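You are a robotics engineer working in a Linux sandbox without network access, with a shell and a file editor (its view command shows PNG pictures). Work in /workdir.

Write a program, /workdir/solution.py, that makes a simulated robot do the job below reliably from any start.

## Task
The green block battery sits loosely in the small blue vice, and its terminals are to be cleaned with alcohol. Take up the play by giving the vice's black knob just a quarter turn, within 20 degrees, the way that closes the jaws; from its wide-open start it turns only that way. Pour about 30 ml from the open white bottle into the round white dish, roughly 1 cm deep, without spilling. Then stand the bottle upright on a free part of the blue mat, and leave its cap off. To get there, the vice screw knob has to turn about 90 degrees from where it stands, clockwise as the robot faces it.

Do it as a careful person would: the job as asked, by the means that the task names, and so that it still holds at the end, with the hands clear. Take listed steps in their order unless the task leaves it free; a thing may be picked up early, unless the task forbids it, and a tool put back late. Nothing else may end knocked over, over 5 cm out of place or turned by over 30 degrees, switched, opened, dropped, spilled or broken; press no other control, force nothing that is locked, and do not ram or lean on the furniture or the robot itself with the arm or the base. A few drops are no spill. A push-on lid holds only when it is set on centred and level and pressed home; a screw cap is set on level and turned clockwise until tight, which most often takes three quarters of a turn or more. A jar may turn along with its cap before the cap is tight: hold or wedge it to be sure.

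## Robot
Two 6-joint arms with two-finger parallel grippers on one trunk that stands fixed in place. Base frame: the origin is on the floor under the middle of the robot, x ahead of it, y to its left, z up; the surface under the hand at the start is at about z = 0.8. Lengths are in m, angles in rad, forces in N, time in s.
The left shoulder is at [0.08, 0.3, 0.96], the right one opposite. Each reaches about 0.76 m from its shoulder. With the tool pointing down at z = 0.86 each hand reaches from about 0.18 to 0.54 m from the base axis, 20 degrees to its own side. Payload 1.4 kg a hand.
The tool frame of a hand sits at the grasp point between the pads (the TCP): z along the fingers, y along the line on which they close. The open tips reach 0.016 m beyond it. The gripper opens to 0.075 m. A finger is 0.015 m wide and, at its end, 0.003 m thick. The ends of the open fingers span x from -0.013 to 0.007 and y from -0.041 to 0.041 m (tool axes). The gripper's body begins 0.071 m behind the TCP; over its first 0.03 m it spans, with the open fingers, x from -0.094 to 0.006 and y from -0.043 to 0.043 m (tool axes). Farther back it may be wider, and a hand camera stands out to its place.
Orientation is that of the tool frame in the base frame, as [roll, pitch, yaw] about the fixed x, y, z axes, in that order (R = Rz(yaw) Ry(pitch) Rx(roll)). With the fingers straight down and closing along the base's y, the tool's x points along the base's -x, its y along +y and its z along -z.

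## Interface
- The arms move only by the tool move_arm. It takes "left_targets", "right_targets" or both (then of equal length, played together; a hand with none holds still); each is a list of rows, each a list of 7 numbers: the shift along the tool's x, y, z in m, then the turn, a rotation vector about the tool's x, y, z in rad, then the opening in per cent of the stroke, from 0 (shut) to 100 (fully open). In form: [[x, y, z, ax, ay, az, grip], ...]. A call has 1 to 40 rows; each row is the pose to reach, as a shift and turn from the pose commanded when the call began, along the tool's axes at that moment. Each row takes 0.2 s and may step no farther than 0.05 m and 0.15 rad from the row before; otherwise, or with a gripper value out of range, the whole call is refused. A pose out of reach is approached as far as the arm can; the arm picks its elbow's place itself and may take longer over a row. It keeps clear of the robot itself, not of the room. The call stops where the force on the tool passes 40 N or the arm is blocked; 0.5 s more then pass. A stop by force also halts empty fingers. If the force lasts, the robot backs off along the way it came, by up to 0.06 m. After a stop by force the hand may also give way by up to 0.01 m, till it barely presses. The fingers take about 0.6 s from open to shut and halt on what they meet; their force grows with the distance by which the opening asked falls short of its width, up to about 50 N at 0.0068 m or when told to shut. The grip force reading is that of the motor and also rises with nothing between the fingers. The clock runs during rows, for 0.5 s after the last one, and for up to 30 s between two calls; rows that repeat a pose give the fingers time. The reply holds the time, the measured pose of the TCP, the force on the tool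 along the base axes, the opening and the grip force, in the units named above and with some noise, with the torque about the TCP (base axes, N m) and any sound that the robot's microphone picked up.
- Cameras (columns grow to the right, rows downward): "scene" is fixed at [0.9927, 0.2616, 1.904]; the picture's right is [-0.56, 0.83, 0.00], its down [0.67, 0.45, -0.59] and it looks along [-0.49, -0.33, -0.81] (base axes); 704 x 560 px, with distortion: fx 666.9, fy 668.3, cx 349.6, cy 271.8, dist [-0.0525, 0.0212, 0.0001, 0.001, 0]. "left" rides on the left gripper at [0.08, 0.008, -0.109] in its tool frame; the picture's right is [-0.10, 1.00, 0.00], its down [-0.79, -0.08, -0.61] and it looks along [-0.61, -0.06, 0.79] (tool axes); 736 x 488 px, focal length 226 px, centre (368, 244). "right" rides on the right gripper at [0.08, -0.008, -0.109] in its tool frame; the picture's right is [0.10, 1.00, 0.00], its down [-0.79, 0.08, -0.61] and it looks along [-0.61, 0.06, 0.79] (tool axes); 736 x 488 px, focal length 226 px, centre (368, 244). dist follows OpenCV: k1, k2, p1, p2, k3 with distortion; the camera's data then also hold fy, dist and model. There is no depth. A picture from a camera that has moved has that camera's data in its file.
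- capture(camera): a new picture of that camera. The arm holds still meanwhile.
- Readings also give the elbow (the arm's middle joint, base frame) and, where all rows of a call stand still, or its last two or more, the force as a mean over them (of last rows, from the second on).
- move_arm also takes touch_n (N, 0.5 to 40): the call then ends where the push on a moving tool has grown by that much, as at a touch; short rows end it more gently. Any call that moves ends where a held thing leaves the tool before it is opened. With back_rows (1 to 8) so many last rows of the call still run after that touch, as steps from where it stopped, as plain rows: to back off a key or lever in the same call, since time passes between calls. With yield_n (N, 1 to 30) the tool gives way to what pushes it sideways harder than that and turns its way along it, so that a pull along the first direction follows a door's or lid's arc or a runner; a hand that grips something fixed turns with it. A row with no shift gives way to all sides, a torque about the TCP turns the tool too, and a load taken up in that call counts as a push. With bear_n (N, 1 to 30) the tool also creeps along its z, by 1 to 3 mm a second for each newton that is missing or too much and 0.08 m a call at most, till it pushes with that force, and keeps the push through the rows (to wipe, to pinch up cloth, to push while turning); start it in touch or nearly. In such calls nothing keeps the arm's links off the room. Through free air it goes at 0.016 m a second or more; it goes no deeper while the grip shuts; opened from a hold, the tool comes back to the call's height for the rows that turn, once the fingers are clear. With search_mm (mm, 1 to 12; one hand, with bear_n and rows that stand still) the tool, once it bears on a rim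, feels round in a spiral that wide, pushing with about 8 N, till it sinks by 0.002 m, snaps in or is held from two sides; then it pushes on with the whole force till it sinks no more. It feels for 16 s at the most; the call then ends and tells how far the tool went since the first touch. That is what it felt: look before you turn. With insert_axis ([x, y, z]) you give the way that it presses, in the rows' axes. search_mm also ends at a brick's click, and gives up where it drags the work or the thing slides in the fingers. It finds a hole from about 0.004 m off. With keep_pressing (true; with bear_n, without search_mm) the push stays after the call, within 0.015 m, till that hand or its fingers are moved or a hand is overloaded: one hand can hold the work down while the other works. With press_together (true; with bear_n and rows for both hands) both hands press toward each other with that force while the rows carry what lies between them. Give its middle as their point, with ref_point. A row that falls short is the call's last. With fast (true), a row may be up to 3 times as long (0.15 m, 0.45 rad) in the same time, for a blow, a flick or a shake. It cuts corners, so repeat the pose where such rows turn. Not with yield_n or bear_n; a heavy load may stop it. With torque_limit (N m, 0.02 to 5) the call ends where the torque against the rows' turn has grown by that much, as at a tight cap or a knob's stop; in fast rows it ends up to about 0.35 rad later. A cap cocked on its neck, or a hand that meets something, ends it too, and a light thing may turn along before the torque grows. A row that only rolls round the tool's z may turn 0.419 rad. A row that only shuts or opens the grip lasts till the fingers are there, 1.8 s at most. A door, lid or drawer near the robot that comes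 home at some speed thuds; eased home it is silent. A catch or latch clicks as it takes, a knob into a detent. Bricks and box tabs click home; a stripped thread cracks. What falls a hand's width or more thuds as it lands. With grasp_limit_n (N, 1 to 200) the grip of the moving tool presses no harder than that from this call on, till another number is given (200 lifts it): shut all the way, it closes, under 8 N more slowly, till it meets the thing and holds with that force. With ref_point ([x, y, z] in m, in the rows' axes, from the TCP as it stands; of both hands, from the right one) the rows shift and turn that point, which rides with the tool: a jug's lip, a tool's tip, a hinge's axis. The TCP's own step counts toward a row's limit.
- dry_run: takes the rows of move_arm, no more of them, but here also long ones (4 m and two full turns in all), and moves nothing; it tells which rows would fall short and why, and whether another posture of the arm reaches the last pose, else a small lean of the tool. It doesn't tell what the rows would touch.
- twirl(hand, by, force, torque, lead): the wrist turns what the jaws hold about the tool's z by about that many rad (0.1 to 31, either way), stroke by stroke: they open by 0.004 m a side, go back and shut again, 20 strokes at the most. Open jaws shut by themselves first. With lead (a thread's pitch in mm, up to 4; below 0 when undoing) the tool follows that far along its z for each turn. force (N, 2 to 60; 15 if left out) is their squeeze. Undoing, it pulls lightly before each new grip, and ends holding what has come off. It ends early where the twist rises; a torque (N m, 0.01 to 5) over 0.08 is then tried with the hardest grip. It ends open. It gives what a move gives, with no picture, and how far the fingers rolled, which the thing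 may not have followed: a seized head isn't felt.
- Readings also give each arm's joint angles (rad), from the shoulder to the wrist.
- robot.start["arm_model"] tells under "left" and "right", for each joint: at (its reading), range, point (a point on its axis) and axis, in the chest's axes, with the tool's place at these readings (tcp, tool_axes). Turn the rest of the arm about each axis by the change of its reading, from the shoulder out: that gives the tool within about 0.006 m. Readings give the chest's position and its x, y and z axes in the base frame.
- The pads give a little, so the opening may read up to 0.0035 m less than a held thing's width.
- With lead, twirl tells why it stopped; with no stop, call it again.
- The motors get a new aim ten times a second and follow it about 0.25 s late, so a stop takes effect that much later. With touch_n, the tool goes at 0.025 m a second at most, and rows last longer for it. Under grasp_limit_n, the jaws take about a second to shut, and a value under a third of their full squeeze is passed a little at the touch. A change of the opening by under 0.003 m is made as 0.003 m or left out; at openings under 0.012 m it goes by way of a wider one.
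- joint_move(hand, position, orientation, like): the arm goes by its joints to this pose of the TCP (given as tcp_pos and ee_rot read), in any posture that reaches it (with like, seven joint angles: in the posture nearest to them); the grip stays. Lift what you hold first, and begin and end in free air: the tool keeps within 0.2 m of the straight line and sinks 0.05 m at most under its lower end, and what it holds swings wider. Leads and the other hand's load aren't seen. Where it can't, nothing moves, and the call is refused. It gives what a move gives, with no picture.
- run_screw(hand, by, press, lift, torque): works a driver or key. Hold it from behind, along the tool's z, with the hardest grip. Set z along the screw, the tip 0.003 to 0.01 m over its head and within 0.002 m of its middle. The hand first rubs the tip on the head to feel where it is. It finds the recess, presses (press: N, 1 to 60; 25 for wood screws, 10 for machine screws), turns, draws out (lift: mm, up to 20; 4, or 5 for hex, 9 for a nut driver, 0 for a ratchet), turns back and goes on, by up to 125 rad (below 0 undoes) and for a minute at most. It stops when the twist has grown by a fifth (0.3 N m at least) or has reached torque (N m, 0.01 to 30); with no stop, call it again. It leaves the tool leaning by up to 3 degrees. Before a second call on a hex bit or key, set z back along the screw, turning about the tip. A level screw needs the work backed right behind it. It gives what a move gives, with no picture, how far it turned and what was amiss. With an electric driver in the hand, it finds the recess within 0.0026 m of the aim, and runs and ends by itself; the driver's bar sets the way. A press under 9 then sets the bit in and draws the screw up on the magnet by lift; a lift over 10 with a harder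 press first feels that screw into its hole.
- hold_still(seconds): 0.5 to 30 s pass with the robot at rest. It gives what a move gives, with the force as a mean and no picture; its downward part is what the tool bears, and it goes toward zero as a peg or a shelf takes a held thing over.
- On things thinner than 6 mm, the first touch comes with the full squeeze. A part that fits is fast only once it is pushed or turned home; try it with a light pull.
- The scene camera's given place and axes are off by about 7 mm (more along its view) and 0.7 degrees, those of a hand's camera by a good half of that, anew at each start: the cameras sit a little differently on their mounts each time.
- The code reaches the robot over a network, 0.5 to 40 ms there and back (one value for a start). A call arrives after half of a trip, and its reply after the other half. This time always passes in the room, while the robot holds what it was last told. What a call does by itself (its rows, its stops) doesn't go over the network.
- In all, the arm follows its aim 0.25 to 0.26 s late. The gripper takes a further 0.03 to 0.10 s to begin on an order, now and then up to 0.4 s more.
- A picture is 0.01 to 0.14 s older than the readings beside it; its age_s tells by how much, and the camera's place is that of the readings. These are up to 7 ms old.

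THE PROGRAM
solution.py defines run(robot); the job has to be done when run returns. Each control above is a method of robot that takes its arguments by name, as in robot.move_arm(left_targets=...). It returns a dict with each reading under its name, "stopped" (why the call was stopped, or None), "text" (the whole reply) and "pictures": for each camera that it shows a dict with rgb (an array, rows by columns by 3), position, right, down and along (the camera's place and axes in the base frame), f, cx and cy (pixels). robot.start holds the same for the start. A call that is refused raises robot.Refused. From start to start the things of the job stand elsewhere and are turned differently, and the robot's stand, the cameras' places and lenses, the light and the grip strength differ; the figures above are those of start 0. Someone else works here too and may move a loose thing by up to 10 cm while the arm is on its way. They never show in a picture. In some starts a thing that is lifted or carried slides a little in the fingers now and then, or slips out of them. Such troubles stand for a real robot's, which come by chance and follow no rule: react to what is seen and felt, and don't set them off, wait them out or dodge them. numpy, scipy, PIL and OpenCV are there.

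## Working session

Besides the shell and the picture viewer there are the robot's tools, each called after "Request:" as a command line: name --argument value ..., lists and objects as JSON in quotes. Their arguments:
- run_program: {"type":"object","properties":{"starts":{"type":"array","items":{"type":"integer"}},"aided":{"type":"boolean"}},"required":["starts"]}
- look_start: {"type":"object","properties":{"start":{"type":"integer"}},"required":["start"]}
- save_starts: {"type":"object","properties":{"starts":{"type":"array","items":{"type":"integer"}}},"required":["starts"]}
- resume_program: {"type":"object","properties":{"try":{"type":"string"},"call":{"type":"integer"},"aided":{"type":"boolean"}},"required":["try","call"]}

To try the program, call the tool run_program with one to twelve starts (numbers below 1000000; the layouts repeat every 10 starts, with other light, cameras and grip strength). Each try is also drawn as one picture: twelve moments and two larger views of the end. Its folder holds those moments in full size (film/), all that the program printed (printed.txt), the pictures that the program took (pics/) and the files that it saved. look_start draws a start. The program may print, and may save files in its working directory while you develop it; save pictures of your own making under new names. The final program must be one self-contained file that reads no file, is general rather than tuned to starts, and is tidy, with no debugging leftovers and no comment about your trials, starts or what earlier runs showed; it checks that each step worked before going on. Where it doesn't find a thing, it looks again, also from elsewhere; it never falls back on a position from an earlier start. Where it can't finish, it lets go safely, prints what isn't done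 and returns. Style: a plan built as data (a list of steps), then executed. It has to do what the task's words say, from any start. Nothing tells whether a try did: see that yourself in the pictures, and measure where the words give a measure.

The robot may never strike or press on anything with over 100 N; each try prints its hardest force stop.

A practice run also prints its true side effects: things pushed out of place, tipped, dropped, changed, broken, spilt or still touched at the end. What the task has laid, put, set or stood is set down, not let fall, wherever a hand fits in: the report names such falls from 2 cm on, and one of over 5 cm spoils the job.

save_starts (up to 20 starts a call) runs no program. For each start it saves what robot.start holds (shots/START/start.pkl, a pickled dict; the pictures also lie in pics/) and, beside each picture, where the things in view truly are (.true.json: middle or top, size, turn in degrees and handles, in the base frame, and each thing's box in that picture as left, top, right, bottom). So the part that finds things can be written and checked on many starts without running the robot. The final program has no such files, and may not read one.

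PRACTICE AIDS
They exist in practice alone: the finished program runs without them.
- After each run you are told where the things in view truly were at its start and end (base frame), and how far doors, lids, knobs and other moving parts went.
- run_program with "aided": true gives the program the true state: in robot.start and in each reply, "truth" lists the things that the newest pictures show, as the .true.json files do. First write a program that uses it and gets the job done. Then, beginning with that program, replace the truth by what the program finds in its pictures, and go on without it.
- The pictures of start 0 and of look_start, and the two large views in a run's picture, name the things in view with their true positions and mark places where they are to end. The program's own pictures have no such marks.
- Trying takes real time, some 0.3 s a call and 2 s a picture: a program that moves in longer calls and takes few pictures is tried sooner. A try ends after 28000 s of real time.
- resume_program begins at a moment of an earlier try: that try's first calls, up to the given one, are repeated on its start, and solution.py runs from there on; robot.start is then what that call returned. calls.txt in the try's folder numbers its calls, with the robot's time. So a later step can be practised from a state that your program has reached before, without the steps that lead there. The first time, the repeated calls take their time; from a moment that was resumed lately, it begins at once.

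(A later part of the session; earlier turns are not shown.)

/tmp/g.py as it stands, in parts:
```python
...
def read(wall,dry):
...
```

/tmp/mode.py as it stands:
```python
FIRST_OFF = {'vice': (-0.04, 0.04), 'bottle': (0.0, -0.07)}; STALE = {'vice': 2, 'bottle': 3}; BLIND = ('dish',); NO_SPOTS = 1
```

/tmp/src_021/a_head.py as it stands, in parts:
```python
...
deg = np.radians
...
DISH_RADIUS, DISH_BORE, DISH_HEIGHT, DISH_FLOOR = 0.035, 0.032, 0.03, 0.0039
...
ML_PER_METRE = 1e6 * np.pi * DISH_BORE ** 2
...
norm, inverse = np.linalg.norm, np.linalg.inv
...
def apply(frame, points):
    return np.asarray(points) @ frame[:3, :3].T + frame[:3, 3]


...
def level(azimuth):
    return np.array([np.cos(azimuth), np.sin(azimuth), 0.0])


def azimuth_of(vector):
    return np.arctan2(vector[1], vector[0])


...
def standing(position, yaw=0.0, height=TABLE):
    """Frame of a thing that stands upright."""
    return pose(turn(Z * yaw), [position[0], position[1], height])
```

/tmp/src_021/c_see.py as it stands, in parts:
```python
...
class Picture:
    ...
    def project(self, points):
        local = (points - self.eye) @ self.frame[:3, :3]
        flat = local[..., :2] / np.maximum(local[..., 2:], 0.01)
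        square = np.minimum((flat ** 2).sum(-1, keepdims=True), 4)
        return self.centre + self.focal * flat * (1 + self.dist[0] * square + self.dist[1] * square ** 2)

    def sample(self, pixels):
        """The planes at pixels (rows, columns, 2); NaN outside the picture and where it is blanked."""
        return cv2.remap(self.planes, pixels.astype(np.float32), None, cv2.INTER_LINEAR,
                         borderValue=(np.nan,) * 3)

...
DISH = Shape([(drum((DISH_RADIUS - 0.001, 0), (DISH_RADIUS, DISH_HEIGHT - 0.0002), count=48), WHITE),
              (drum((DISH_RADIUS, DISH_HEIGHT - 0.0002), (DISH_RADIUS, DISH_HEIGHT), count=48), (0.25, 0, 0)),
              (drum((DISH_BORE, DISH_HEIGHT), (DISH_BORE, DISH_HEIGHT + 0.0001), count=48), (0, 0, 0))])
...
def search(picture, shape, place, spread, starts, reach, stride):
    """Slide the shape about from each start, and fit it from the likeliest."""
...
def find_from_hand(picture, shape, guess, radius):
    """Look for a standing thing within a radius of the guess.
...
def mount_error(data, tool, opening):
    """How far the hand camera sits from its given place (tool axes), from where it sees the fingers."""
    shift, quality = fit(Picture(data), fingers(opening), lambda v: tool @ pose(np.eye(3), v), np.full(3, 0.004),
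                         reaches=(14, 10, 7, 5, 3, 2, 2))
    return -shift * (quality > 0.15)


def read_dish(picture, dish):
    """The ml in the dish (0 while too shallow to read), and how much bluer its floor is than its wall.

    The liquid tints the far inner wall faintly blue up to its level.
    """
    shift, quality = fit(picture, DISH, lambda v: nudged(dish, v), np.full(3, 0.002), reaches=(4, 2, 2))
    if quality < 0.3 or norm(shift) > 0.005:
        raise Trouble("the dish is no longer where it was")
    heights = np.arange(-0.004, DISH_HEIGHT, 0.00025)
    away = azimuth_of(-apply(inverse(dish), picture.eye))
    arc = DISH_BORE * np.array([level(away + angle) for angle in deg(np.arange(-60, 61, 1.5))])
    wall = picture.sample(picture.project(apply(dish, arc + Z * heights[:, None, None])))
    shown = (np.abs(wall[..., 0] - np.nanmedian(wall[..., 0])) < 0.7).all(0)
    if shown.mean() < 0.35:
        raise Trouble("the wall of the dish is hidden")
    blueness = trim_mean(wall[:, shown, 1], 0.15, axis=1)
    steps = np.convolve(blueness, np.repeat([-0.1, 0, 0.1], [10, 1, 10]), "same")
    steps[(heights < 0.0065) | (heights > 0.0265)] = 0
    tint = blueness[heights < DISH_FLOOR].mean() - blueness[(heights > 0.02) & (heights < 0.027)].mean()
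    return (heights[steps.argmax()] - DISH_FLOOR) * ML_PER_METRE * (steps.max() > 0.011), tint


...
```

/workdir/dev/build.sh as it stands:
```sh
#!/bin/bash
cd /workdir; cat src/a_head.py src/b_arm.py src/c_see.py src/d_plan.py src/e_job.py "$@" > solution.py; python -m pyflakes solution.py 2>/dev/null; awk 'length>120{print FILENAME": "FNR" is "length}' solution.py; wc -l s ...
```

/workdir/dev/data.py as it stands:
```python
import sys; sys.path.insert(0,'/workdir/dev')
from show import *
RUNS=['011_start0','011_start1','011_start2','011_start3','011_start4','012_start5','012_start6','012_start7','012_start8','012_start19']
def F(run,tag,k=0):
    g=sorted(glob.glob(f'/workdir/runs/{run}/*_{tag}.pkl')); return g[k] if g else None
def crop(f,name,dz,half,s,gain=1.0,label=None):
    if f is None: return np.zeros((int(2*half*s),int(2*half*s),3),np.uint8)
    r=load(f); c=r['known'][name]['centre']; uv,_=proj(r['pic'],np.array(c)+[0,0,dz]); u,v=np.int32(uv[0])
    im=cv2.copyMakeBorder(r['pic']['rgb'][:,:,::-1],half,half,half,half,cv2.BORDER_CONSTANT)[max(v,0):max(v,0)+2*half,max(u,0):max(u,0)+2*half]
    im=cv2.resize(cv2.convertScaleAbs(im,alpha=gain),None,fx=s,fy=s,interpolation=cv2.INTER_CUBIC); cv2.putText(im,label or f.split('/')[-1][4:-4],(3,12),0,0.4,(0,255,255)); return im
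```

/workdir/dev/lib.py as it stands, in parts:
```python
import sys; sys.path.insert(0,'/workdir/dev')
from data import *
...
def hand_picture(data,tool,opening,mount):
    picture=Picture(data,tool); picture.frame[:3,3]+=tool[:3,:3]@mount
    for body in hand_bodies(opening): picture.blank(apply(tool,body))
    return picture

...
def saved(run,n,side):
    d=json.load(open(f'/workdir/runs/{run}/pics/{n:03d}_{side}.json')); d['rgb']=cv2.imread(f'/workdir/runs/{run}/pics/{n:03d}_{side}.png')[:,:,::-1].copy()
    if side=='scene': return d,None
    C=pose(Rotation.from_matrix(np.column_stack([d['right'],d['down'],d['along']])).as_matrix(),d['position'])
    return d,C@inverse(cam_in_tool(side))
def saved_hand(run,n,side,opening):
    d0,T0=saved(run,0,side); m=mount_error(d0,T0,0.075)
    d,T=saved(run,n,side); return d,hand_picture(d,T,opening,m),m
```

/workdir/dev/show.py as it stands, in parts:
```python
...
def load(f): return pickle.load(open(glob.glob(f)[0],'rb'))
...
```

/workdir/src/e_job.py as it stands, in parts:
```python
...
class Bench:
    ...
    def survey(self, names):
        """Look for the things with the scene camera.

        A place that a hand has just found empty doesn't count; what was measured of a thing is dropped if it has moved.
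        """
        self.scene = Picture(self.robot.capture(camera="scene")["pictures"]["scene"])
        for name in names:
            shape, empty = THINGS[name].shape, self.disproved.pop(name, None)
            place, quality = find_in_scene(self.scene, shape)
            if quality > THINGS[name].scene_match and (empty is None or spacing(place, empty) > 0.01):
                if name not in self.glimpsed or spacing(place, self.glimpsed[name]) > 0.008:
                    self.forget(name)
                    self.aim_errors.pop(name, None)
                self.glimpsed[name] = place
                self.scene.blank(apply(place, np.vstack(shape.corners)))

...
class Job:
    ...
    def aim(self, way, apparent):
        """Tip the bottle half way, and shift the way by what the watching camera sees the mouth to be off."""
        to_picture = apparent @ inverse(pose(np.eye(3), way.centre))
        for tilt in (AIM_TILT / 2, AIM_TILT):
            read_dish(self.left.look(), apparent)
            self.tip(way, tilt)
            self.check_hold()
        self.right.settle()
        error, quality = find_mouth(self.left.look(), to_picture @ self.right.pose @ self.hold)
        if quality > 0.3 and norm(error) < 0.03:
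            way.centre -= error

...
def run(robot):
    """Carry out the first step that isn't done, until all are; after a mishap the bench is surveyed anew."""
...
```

Request:
run_program --starts '[0,8]' --aided true

```text
start 0: the program ran to its end; ended at 302 s after 344 calls; force stops 0; side effects: none; picture: runs/023_start0/film.png
truly, at the start (base frame, m): vice screw knob middle [0.439, 0.15, 0.828], turned to -0.0 degrees (shut 0.0, open 2340.0); alcohol bottle middle [0.401, -0.18, 0.866], turned 140.0 degrees; solvent dish middle [0.534, -0.135, 0.815], turned 117.0 degrees; blue bench mat middle [0.775, -0.33, 0.801], turned -90.0 degrees; lid middle [0.55, -0.25, 0.808], turned -90.0 degrees; vice jaw middle [0.505, 0.15, 0.833], slid to 0.0 (shut 0.0, open 0.026); small vice middle [0.51, 0.15, 0.826], turned -90.0 degrees; block battery middle [0.528, 0.152, 0.834], turned 107.0 degrees; curved tweezers middle [0.623, -0.266, 0.803], turned -90.0 degrees; tweezers leaf middle [0.623, -0.266, 0.807], turned to 5.0 degrees (shut 5.0, open 0.0); thin heat-shrink sleeve middle [0.638, -0.352, 0.803], turned -70.0 degrees; wide heat-shrink sleeve middle [0.634, -0.422, 0.805], turned -80.0 degrees; wide heat-shrink sleeve middle [0.618, -0.46, 0.805], turned -25.0 degrees; processor chip middle [0.7, -0.342, 0.811], turned -90.0 degrees; solid-core audio wire middle [0.681, -0.472, 0.803], turned -90.0 degrees; bus buffer chip middle [0.729, -0.28, 0.811], turned -90.0 degrees
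truly, at the end (base frame, m): vice screw knob middle [0.439, 0.152, 0.828], turned to 93.9 degrees (shut 0.0, open 2340.0); alcohol bottle middle [0.651, -0.076, 0.868], turned 67.0 degrees; solvent dish middle [0.534, -0.135, 0.815], turned 117.0 degrees; blue bench mat middle [0.775, -0.33, 0.801], turned -90.0 degrees; wide heat-shrink sleeve middle [0.618, -0.46, 0.805], turned -25.0 degrees
truly, parts that move: vice screw knob turns from 0 (shut) to 2340 (open) degrees: -0 at the start, -0 to 93.9 on the way, 93.9 at the end; vice jaw slides from 0 (shut) to 26 (open) mm: 0 at the start, 0 to 1 on the way, 1 at the end; tweezers leaf turns from 5 (shut) to 0 (open) degrees: 5 at the start, 5 to 5 on the way, 5 at the end; phase trimmer wheel turns from -130 (shut) to 130 (open) degrees: -0 at the start, -0 to -0 on the way, -0 at the end; upright blue capacitor turns from 0 (shut) to 68 (open) degrees: -0 at the start, -0 to -0 on the way, -0 at the end; hue trimmer wheel turns from -130 (shut) to 130 (open) degrees: -0 at the start, -0 to -0 on the way, -0 at the end; channel switch slides from 0 (shut) to 5 (open) mm: 0 at the start, 0 to 0 on the way, 0 at the end; board power switch slides from 0 (shut) to 6 (open) mm: 0 at the start, 0 to 0 on the way, 0 at the end
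Could not turn the knob: the vice is 7 cm from where it was.
The knob is turned by 90 degrees.
The bottle has slid in the fingers by 4 mm at its mouth.
The bottle has slid in the fingers by 4 mm at its mouth.
The dish holds about 28 ml.
Could not stand the bottle on the mat: the bottle is not wholly on bare mat.
The bottle stands on the mat.
The job is done.

start 8: the program ran to its end; ended at 297 s after 354 calls; force stops 0; side effects: none; picture: runs/023_start8/film.png
truly, at the start (base frame, m): vice screw knob middle [0.439, 0.25, 0.828], turned to -0.0 degrees (shut 0.0, open 2340.0); alcohol bottle middle [0.39, -0.118, 0.866], turned -145.0 degrees; solvent dish middle [0.441, 0.068, 0.815], turned -89.0 degrees; blue bench mat middle [0.775, -0.23, 0.801], turned -90.0 degrees; vice jaw middle [0.505, 0.25, 0.833], slid to 0.0 (shut 0.0, open 0.026); small vice middle [0.51, 0.25, 0.826], turned -90.0 degrees; block battery middle [0.528, 0.252, 0.834], turned 107.0 degrees; lid middle [0.55, -0.15, 0.808], turned -90.0 degrees; wide heat-shrink sleeve middle [0.618, -0.36, 0.805], turned -25.0 degrees; wide heat-shrink sleeve middle [0.634, -0.322, 0.805], turned -80.0 degrees; thin heat-shrink sleeve middle [0.638, -0.252, 0.803], turned -70.0 degrees; curved tweezers middle [0.623, -0.166, 0.803], turned -90.0 degrees; tweezers leaf middle [0.623, -0.166, 0.807], turned to 5.0 degrees (shut 5.0, open 0.0); solid-core audio wire middle [0.681, -0.372, 0.803], turned -90.0 degrees; processor chip middle [0.7, -0.242, 0.811], turned -90.0 degrees; board power switch middle [0.712, -0.294, 0.816], slid to 0.0 (shut 0.0, open 0.006)
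truly, at the end (base frame, m): vice screw knob middle [0.439, 0.251, 0.828], turned to 93.0 degrees (shut 0.0, open 2340.0); alcohol bottle middle [0.653, 0.02, 0.868], turned -178.0 degrees; solvent dish middle [0.441, 0.068, 0.815], turned -89.0 degrees; blue bench mat middle [0.775, -0.23, 0.801], turned -90.0 degrees; vice jaw middle [0.506, 0.25, 0.833], slid to 0.001 (shut 0.0, open 0.026); block battery middle [0.528, 0.252, 0.834], turned -147.0 degrees; small vice middle [0.51, 0.25, 0.826], turned -90.0 degrees
truly, parts that move: vice screw knob turns from 0 (shut) to 2340 (open) degrees: -0 at the start, -0 to 93 on the way, 93 at the end; vice jaw slides from 0 (shut) to 26 (open) mm: 0 at the start, 0 to 1 on the way, 1 at the end; tweezers leaf turns from 5 (shut) to 0 (open) degrees: 5 at the start, 5 to 5 on the way, 5 at the end; board power switch slides from 0 (shut) to 6 (open) mm: 0 at the start, 0 to 0 on the way, 0 at the end; reset button slides from 0 (shut) to 2 (open) mm: -0 at the start, -0 to -0 on the way, -0 at the end; phase trimmer wheel turns from -130 (shut) to 130 (open) degrees: -0 at the start, -0 to -0 on the way, -0 at the end; upright blue capacitor turns from 0 (shut) to 68 (open) degrees: -0 at the start, -0 to -0 on the way, -0 at the end; hue trimmer wheel turns from -130 (shut) to 130 (open) degrees: -0 at the start, -0 to -0 on the way, -0 at the end
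Could not turn the knob: the vice is 6 cm from where it was.
The knob is turned by 90 degrees.
The dish holds about 30 ml.
Could not stand the bottle on the mat: the bottle is not wholly on bare mat.
The bottle has slid in the fingers by 5 mm at its mouth.
The bottle stands on the mat.
The job is done.
```

```bash
cd /workdir; echo "FIRST_OFF = {'bottle': (0.0, -0.07)}; STALE = {'bottle': 3}; BLIND = ('vice',); ABORT_POUR = 99" > /tmp/mode.py
dev/build.sh dev/trace.py dev/fault.py /tmp/mode.py | tail -1
```

```text
1380 solution.py
```

Request:
run_program --starts '[9]' --aided true

```text
start 9: the program ran to its end; ended at 514 s after 630 calls; force stops 0; side effects: none; picture: runs/024_start9/film.png
truly, at the start (base frame, m): vice screw knob middle [0.439, 0.2, 0.828], turned to -0.0 degrees (shut 0.0, open 2340.0); alcohol bottle middle [0.379, -0.164, 0.866], turned 108.0 degrees; solvent dish middle [0.469, 0.064, 0.815], turned 91.0 degrees; blue bench mat middle [0.775, -0.28, 0.801], turned -90.0 degrees; vice jaw middle [0.505, 0.2, 0.833], slid to 0.0 (shut 0.0, open 0.026); small vice middle [0.51, 0.2, 0.826], turned -90.0 degrees; block battery middle [0.528, 0.202, 0.834], turned 107.0 degrees; lid middle [0.55, -0.2, 0.808], turned -90.0 degrees; curved tweezers middle [0.623, -0.216, 0.803], turned -90.0 degrees; thin heat-shrink sleeve middle [0.638, -0.302, 0.803], turned -70.0 degrees; tweezers leaf middle [0.623, -0.216, 0.807], turned to 5.0 degrees (shut 5.0, open 0.0); wide heat-shrink sleeve middle [0.618, -0.41, 0.805], turned -25.0 degrees; wide heat-shrink sleeve middle [0.634, -0.372, 0.805], turned -80.0 degrees; processor chip middle [0.7, -0.292, 0.811], turned -90.0 degrees; solid-core audio wire middle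 [0.681, -0.422, 0.803], turned -90.0 degrees; board power switch middle [0.712, -0.344, 0.816], slid to 0.0 (shut 0.0, open 0.006)
truly, at the end (base frame, m): vice screw knob middle [0.439, 0.201, 0.828], turned to 92.1 degrees (shut 0.0, open 2340.0); alcohol bottle middle [0.624, -0.111, 0.868], turned 63.0 degrees; solvent dish middle [0.469, 0.064, 0.815], turned 91.0 degrees; blue bench mat middle [0.775, -0.28, 0.801], turned -90.0 degrees; wide heat-shrink sleeve middle [0.618, -0.41, 0.805], turned -25.0 degrees; vice jaw middle [0.506, 0.201, 0.833], slid to 0.001 (shut 0.0, open 0.026)
truly, parts that move: vice screw knob turns from 0 (shut) to 2340 (open) degrees: -0 at the start, -0 to 92.1 on the way, 92.1 at the end; vice jaw slides from 0 (shut) to 26 (open) mm: 0 at the start, 0 to 1 on the way, 1 at the end; tweezers leaf turns from 5 (shut) to 0 (open) degrees: 5 at the start, 5 to 5 on the way, 5 at the end; board power switch slides from 0 (shut) to 6 (open) mm: 0 at the start, 0 to 0 on the way, 0 at the end; reset button slides from 0 (shut) to 2 (open) mm: -0 at the start, -0 to -0 on the way, -0 at the end; phase trimmer wheel turns from -130 (shut) to 130 (open) degrees: -0 at the start, -0 to -0 on the way, -0 at the end; hue trimmer wheel turns from -130 (shut) to 130 (open) degrees: -0 at the start, -0 to -0 on the way, -0 at the end; upright blue capacitor turns from 0 (shut) to 68 (open) degrees: -0 at the start, -0 to -0 on the way, -0 at the end
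The knob is turned by 90 degrees.
Could not take the bottle: the bottle is 7 cm from where it was.
The bottle has slid in the fingers by 5 mm at its mouth.
The bottle has slid in the fingers by 5 mm at its mouth.
The bottle has slid in the fingers by 3 mm at its mouth.
Could not pour into the dish: injected.
The bottle has slid in the fingers by 6 mm at its mouth.
Could not pour into the dish: injected.
The bottle has slid in the fingers by 7 mm at its mouth.
The bottle has slid in the fingers by 4 mm at its mouth.
The bottle has slid in the fingers by 2 mm at its mouth.
The bottle has slid in the fingers by 3 mm at its mouth.
Could not pour into the dish: injected.
The bottle has slid in the fingers by 4 mm at its mouth.
The bottle has slid in the fingers by 4 mm at its mouth.
The bottle has slid in the fingers by 5 mm at its mouth.
Could not pour into the dish: injected.
The bottle has slid in the fingers by 3 mm at its mouth.
Not done: pour into the dish; stand the bottle on the mat.
```

View /workdir/runs/023_start8/film.png

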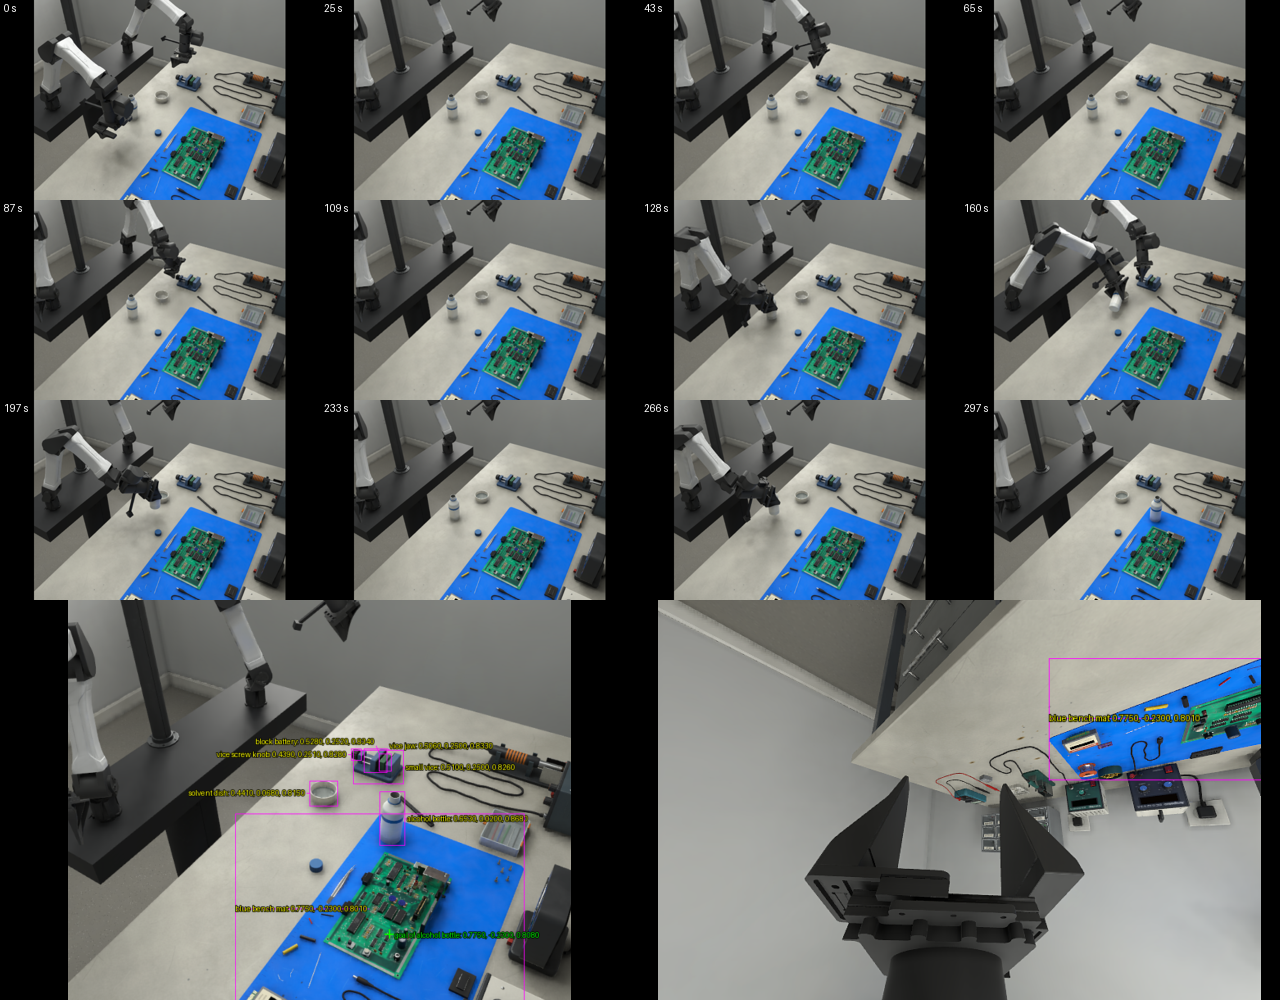

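```bash
cd /workdir; python - <<'E'
import json
t=json.load(open('/workdir/shots/9/pics/000_scene.true.json'))
t=t if isinstance(t,list) else t.get('things',t)
print([x for x in t if 'mat' in x['name'] or 'dish' in x['name'] or 'bottle' in x['name']])
E
grep -E "choose_stand|down goal" runs/024_start9/log.txt | cut -c1-150 | tail -22; grep find_in_scene runs/024_start9/log.txt | tail -4; grep -h "choose_stand" runs/02[123]*/log.txt | cut -c1-90
```

```text
[{'name': 'alcohol bottle', 'centre': [0.379, -0.164, 0.866], 'size': [0.05, 0.05, 0.133], 'yaw': 108.0, 'tilt': 0, 'foot_top_z': [0.8, 0.933], 'box': [250, 245, 274, 300]}, {'name': 'solvent dish', 'centre': [0.469, 0.064, 0.815], 'size': [0.072, 0.07, 0.03], 'yaw': 91.0, 'tilt': 0, 'foot_top_z': [0.8, 0.83], 'box': [304, 204, 324, 227]}, {'name': 'blue bench mat', 'centre': [0.775, -0.28, 0.801], 'size': [0.64, 0.36, 0.002], 'yaw': -90.0, 'tilt': 0, 'foot_top_z': [0.8, 0.802], 'box': [361, 226, 577, 470]}]
 464.9 choose_stand [ 0.63  -0.1    0.802] head 17 18.71s
 492.2   down goal 35.4 pose [-0.6 -0.3 35.3] [-0.2  0.2 -0.1] F [7.8, 3.0, 0.9] herr 5.4 [([0.622, -0.109, 0.898], 9)]
 493.0   down goal 30.4 pose [-0.1 -0.5 29.9] [-0.2  0.2 -0.1] F [2.5, 1.7, 1.8] herr 5.4 [([0.622, -0.108, 0.894], 9)]
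 493.8   down goal 25.4 pose [-0.4  0.1 26.3] [-0.2  0.2 -0.1] F [1.4, 0.1, 0.7] herr 5.4 [([0.622, -0.108, 0.89], 9)]
 494.5   down goal 20.4 pose [-0.8 -0.1 20. ] [-0.2  0.3 -0. ] F [-4.4, -2.4, -0.5] herr 5.4 [([0.622, -0.109, 0.884], 9)]
 495.3   down goal 15.4 pose [-0.7 -0.1 15.7] [-0.1  0.1 -0. ] F [5.1, 1.6, 1.0] herr 5.4 [([0.622, -0.108, 0.879], 9)]
 496.0   down goal 10.4 pose [-0.3  0.3 12.8] [-0.1 -0.1 -0.1] F [-0.3, -0.2, 1.5] herr 5.4 [([0.623, -0.108, 0.877], 9)]
 496.8   down goal 5.4 pose [-0.2  0.5  8.4] [-0.1 -0.1 -0.1] F [2.6, 0.6, 1.1] herr 5.4 [([0.623, -0.108, 0.872], 9)]
 497.5   down goal 0.4 pose [0.4 1.  6.4] [-0.  -0.3 -0. ] F [1.2, 0.4, 1.9] herr 5.4 [([0.623, -0.108, 0.87], 9)]
 498.3   down goal -4.6 pose [0.6 1.2 6.1] [ 0.1 -0.5 -0. ] F [4.7, 1.2, 5.3] herr 5.4 [([0.623, -0.107, 0.87], 9)]
 499.0   down goal -9.6 pose [2.5 2.1 5.9] [ 0.4 -1.3 -0. ] F [8.7, 3.1, 4.4] herr 5.4 [([0.625, -0.107, 0.87], 8)]
 499.8   down goal -14.6 pose [5.6 2.9 5.5] [ 0.7 -2.3 -0. ] F [5.1, 1.0, 4.5] herr 5.4 [([0.628, -0.106, 0.87], 6)]
 500.5   down goal -19.6 pose [7.2 2.7 4.7] [ 0.8 -2.7 -0. ] F [4.0, 1.4, 6.1] herr 5.4 [([0.629, -0.105, 0.87], 5)]
 501.3   down goal -24.6 pose [8.4 3.5 4.3] [ 1.  -3.3 -0. ] F [0.6, -0.1, 6.3] herr 5.4 [([0.631, -0.105, 0.869], 4)]
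 502.1   down goal -2.7 pose [1.3 1.6 4.1] [ 0.1 -0.7 -0. ] F [-11.7, -5.5, -0.4] herr 5.4 [([0.622, -0.108, 0.869], 3)]
 505.1   down goal 29.9 pose [-55.9 -17.8  20.9] [-0.4  0.6  0.1] F [7.6, 1.7, 1.5] herr 5.4 [([0.624, -0.111, 0.868], 0)]
 391.4 find_in_scene vice [0.4556 0.1973] yaw 0 q 0.44 5.60s
 391.4 find_in_scene dish [0.4844 0.06  ] yaw 0 q 0.61 1.82s
 456.5 find_in_scene vice [0.4556 0.1979] yaw -0 q 0.43 5.62s
 456.5 find_in_scene dish [0.4847 0.0604] yaw 0 q 0.43 1.88s
 170.8 choose_stand [ 0.6525 -0.0325  0.802 ] head 24 0.01s
 161.1 choose_stand [ 0.69   -0.0025  0.802 ] head 25 3.21s
 174.9 choose_stand [0.6525 0.02   0.802 ] head 28 0.01s
 190.9 choose_stand [ 0.6525 -0.01    0.802 ] head 26 0.03s
 154.7 choose_stand [ 0.6525 -0.085   0.802 ] head -10 0.08s
 169.2 choose_stand [ 0.69   -0.0025  0.802 ] head 25 3.26s
 305.6 choose_stand [ 0.6525 -0.0775  0.802 ] head -10 0.06s
 287.2 choose_stand [ 0.6525 -0.0175  0.802 ] head 26 0.01s
 292.3 choose_stand [ 0.6525 -0.025   0.802 ] head 25 0.49s
 201.4 choose_stand [ 0.394  -0.1794  0.8   ] head 49 0.03s
 270.1 choose_stand [ 0.645  -0.0775  0.802 ] head -9 0.08s
 196.7 choose_stand [ 0.3951 -0.1153  0.8   ] head 59 0.04s
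 266.1 choose_stand [0.6525 0.02   0.802 ] head 28 0.01s
```

View /workdir/runs/024_start9/film.png

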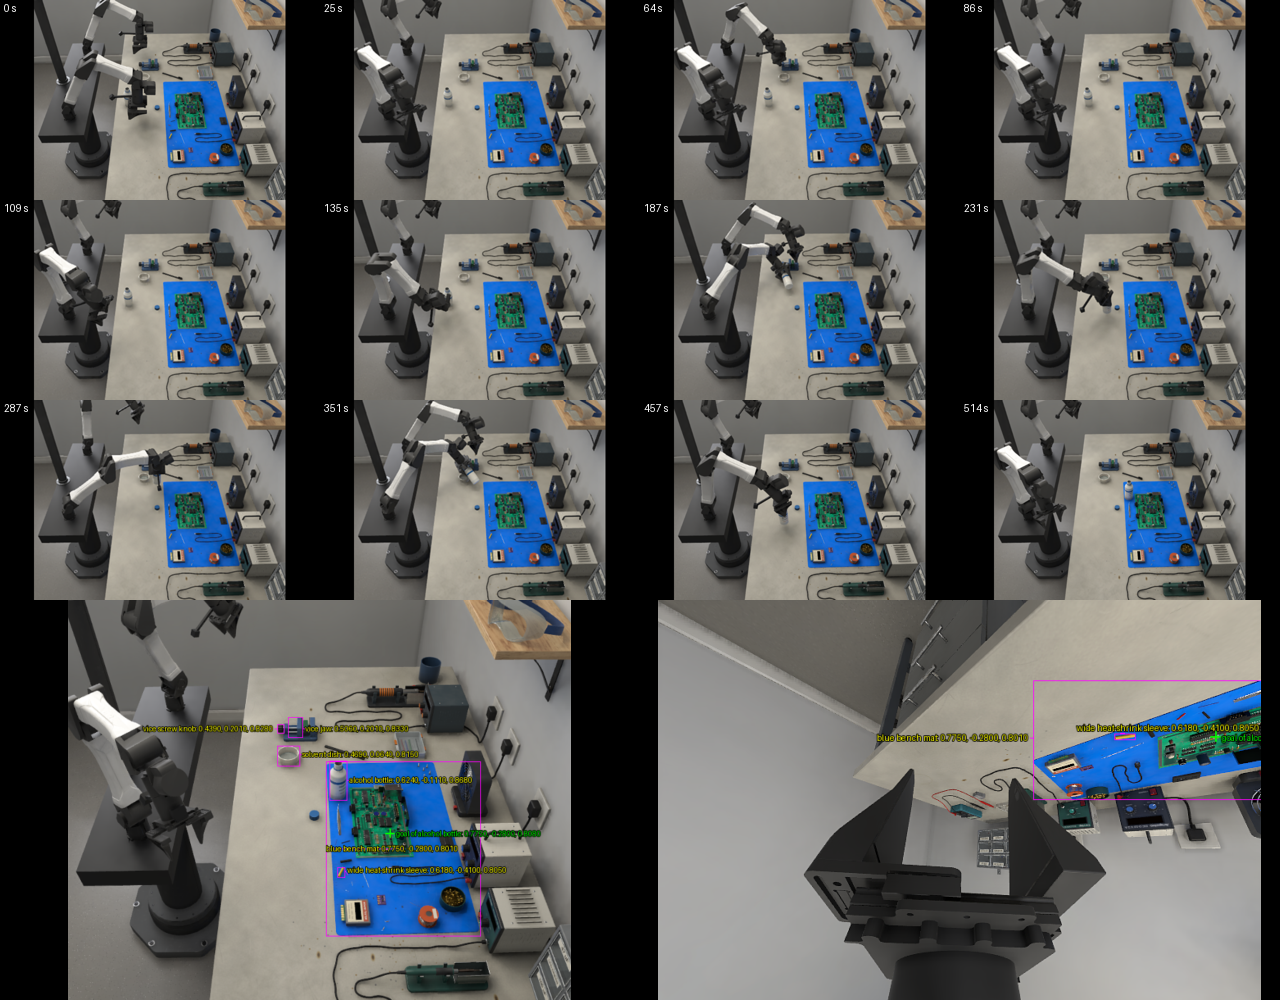

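```bash
cd /workdir; cat > dev/t_margin.py <<'E'
import sys; sys.path.insert(0,'/workdir/dev')
from lib import *
import re,glob,warnings
warnings.simplefilter('ignore')
def strength(picture,dish):
    heights = np.arange(-0.004, DISH_HEIGHT, 0.00025)
    away = azimuth_of(-apply(inverse(dish), picture.eye))
    arc = DISH_BORE * np.array([level(away + angle) for angle in deg(np.arange(-60, 61, 1.5))])
    wall = picture.sample(picture.project(apply(dish, arc + Z * heights[:, None, None])))
    shown = (np.abs(wall[..., 0] - np.nanmedian(wall[..., 0])) < 0.7).all(0)
    b = trim_mean(wall[:, shown, 1], 0.15, axis=1)
    st = np.convolve(b, np.repeat([-0.1, 0, 0.1], [10, 1, 10]), "same"); st[(heights < 0.0065) | (heights > 0.0265)] = 0
    return st.max(), (heights[st.argmax()]-DISH_FLOOR)*ML_PER_METRE, shown.mean()
for f in sorted(glob.glob(sys.argv[1]+'/log.txt')):
    txt=open(f).read(); run=f.split('/')[1]
    m=re.search(r'find_from_hand dish r=[\d.]+ \[([^\]]+)\]',txt); n=len(re.findall('read_dish',txt))
    if not m or not n: continue
    ids=sorted(int(p.split('/')[-1].split('_')[0]) for p in glob.glob(f'runs/{run}/pics/*_left.png'))[-n-2:]
    d0,T0=saved(run,0,'left'); mo=mount_error(d0,T0,0.075)
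    P=lambda i:(lambda d,T:hand_picture(d,T,0,mo))(*saved(run,i,'left'))
    s=find_from_hand(P(ids[0]),DISH,standing([float(v) for v in m[1].split()]),0.025)
    R=np.array([strength(P(i),s.apparent) for i in ids[2:]])
    print(run.ljust(12),f'q {s.quality:.2f} dry max {1000*R[:12,0].max():.0f}  end {np.round(1000*R[-3:,0])} ml {R[-3:,1].round(0)} shown min {R[:,2].min():.2f}')
E
python dev/t_margin.py 'runs/01[38]*'; python dev/t_margin.py 'runs/02[0-3]*'
```

```text
013_start20  q 0.80 dry max 7  end [47. 49. 46.] ml [27. 27. 27.] shown min 0.93
013_start21  q 0.89 dry max 3  end [57. 56. 55.] ml [32. 32. 32.] shown min 0.95
018_start22  q 0.89 dry max 7  end [71. 73. 74.] ml [26. 26. 26.] shown min 0.94
018_start23  q 0.86 dry max 4  end [48. 49. 49.] ml [30. 29. 30.] shown min 0.89
018_start24  q 0.76 dry max 3  end [62. 62. 62.] ml [28. 28. 28.] shown min 0.98
018_start25  q 0.84 dry max 5  end [50. 50. 50.] ml [28. 28. 28.] shown min 0.93
020_start17  q 0.86 dry max 9  end [77. 75. 75.] ml [26. 26. 26.] shown min 0.78
020_start24  q 0.76 dry max 3  end [62. 63. 62.] ml [29. 29. 30.] shown min 0.99
021_start26  q 0.82 dry max 6  end [63. 61. 63.] ml [28. 28. 28.] shown min 0.94
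021_start27  q 0.85 dry max 3  end [80. 79. 79.] ml [27. 26. 26.] shown min 0.81
021_start28  q 0.83 dry max 6  end [59. 60. 61.] ml [28. 28. 28.] shown min 0.77
021_start29  q 0.68 dry max 4  end [57. 60. 58.] ml [26. 26. 25.] shown min 0.85
021_start30  q 0.81 dry max 6  end [52. 52. 53.] ml [30. 30. 30.] shown min 0.94
021_start34  q 0.85 dry max 4  end [75. 77. 76.] ml [28. 28. 28.] shown min 0.95
022_start0   q 0.88 dry max 3  end [43. 41. 43.] ml [14. 14. 14.] shown min 0.93
022_start5   q 0.87 dry max 3  end [55. 54. 55.] ml [31. 31. 31.] shown min 0.96Traceback (most recent call last):
  File "/workdir/dev/t_margin.py", line 22, in <module>
    R=np.array([strength(P(i),s.apparent) for i in ids[2:]])
                ~~~~~~~~^^^^^^^^^^^^^^^^^
  File "/workdir/dev/t_margin.py", line 12, in strength
    st = np.convolve(b, np.repeat([-0.1, 0, 0.1], [10, 1, 10]), "same"); st[(heights < 0.0065) | (heights > 0.0265)] = 0
                                                                         ~~^^^^^^^^^^^^^^^^^^^^^^^^^^^^^^^^^^^^^^^^^
IndexError: boolean index did not match indexed array along axis 0; size of axis is 21 but size of corresponding boolean axis is 136
```

```bash
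cd /workdir; cat > dev/t_final.py <<'E'
import sys; sys.path.insert(0,'/workdir/dev')
from lib import *
import re,glob
tiles=[]
for a in sys.argv[1:]:
    run,x,y=a.split(','); i=sorted(int(p.split('/')[-1].split('_')[0]) for p in glob.glob(f'runs/{run}/pics/*_left.png'))[-1]
    d,p,m=saved_hand(run,i,'left',0)
    s=find_from_hand(p,DISH,standing([float(x),float(y)]),0.025)
    ml=read_dish(p,s.apparent)[0]; print(run,round(s.quality,2),round(ml,1))
    c=p.project(apply(s.apparent,Z*0.015)); h=64
    im=cv2.getRectSubPix(d['rgb'][:,:,::-1].copy(),(2*h,2*h),tuple(c)).astype(np.float32)
    g=im.mean(2,keepdims=True); med=np.median(im-g,axis=(0,1)); im=np.clip(g*150/np.median(g)+(im-g-med)*6,0,255).astype(np.uint8)
    im=cv2.resize(im,None,fx=3,fy=3,interpolation=cv2.INTER_CUBIC)
    away=azimuth_of(-apply(inverse(s.apparent),p.eye))
    for z,col in ((DISH_FLOOR,(0,0,0)),(DISH_FLOOR+0.01,(0,0,255)),(DISH_HEIGHT,(0,128,0))):
        for an in deg([-50,-25,0,25,50]):
            q=(p.project(apply(s.apparent,DISH_BORE*level(away+an)+Z*z))-c+h)*3-.5
            cv2.circle(im,tuple(np.int32(q)),1,col,-1)
    cv2.putText(im,f'{run} {ml:.0f} ml',(3,14),0,0.5,(0,255,255)); tiles.append(im)
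while len(tiles)%3: tiles.append(tiles[0]*0)
cv2.imwrite('/tmp/dishes.png',np.vstack([np.hstack(tiles[i:i+3]) for i in range(0,len(tiles),3)]))
E
python dev/t_final.py 022_start0,0.534,-0.135 022_start5,0.461,0.083 023_start8,0.441,0.068
```

```text
022_start0 0.83 30.1
022_start5 0.65 30.1
023_start8 0.69 30.1
```

View /tmp/dishes.png

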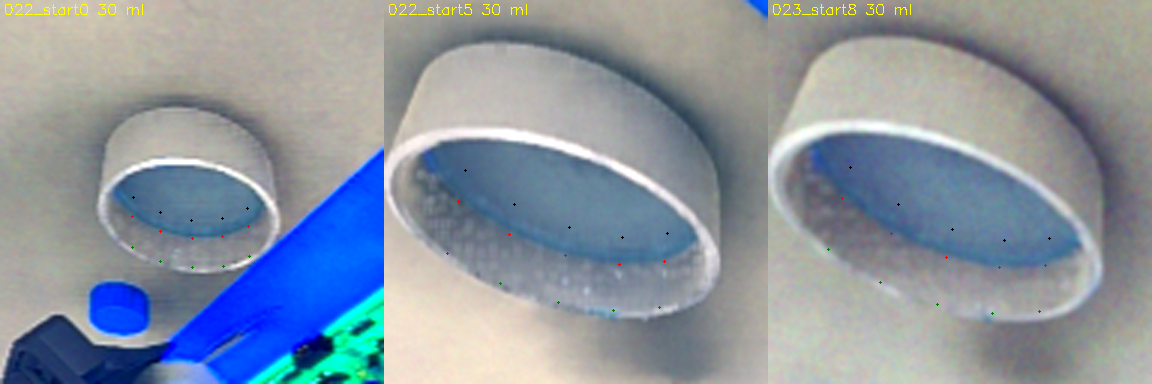

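```bash
cd /workdir; sed -i 's/(steps.max() > 0.011), tint/(steps.max() > 0.02), tint/' src/c_see.py
python - <<'E'
p='src/e_job.py'; s=open(p).read()
a='''        """Look for the things with the scene camera.

        A place that a hand has just found empty doesn't count; what was measured of a thing is dropped if it has moved.
        """
'''
b='''        """Look for the things with the scene camera.

        A place that a hand has just found empty doesn't count.  Where a thing has moved,
        what the hands measured of it is dropped.
        """
'''
assert a in s; open(p,'w').write(s.replace(a,b))
E
dev/build.sh; python - <<'E'
import ast,re,collections
src=open('/workdir/solution.py').read(); t=ast.parse(src)
defs=set(); 
for n in ast.walk(t):
    if isinstance(n,(ast.FunctionDef,ast.ClassDef)): defs.add(n.name)
    if isinstance(n,ast.Name) and isinstance(n.ctx,ast.Store): defs.add(n.id)
    if isinstance(n,ast.Attribute) and isinstance(n.ctx,ast.Store): defs.add(n.attr)
    if isinstance(n,ast.alias): defs.add((n.asname or n.name))
    if isinstance(n,ast.arg): defs.add(n.arg)
used={n.id for n in ast.walk(t) if isinstance(n,ast.Name) and isinstance(n.ctx,ast.Load)}|{n.attr for n in ast.walk(t) if isinstance(n,ast.Attribute) and isinstance(n.ctx,ast.Load)}
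print('unused:',sorted(defs-used))
for f in ast.walk(t):
    if isinstance(f,ast.FunctionDef):
        st={n.id for n in ast.walk(f) if isinstance(n,ast.Name) and isinstance(n.ctx,ast.Store)}|{a.arg for a in f.args.args}
        ld={n.id for n in ast.walk(f) if isinstance(n,ast.Name) and isinstance(n.ctx,ast.Load)}
        if st-ld-{'_','self'}: print(f.name,st-ld-{'_','self'})
print(re.findall(r'.*(?:open\(|truth|aided|debug|trial|pickle|imwrite).*',src))
E
grep -n "#" solution.py | grep -v -- "-----"; md5sum solution.py
```

```text
1289 solution.py
unused: ['_', '__init__', 'run']
['    """How well the colours (point, trial, plane) on both sides match the expected steps; 1 is a good edge."""']
219998c931955e547f31a9c3a3fbdc70  solution.py
```

```bash
cd /workdir; sed -i 's/(point, trial, plane)/(point, offset, plane)/' src/c_see.py; dev/build.sh; md5sum solution.py; cp solution.py /tmp/final_a.py
```

```text
1289 solution.py
0364d13e52413da4cd52f9996246d95b  solution.py
```

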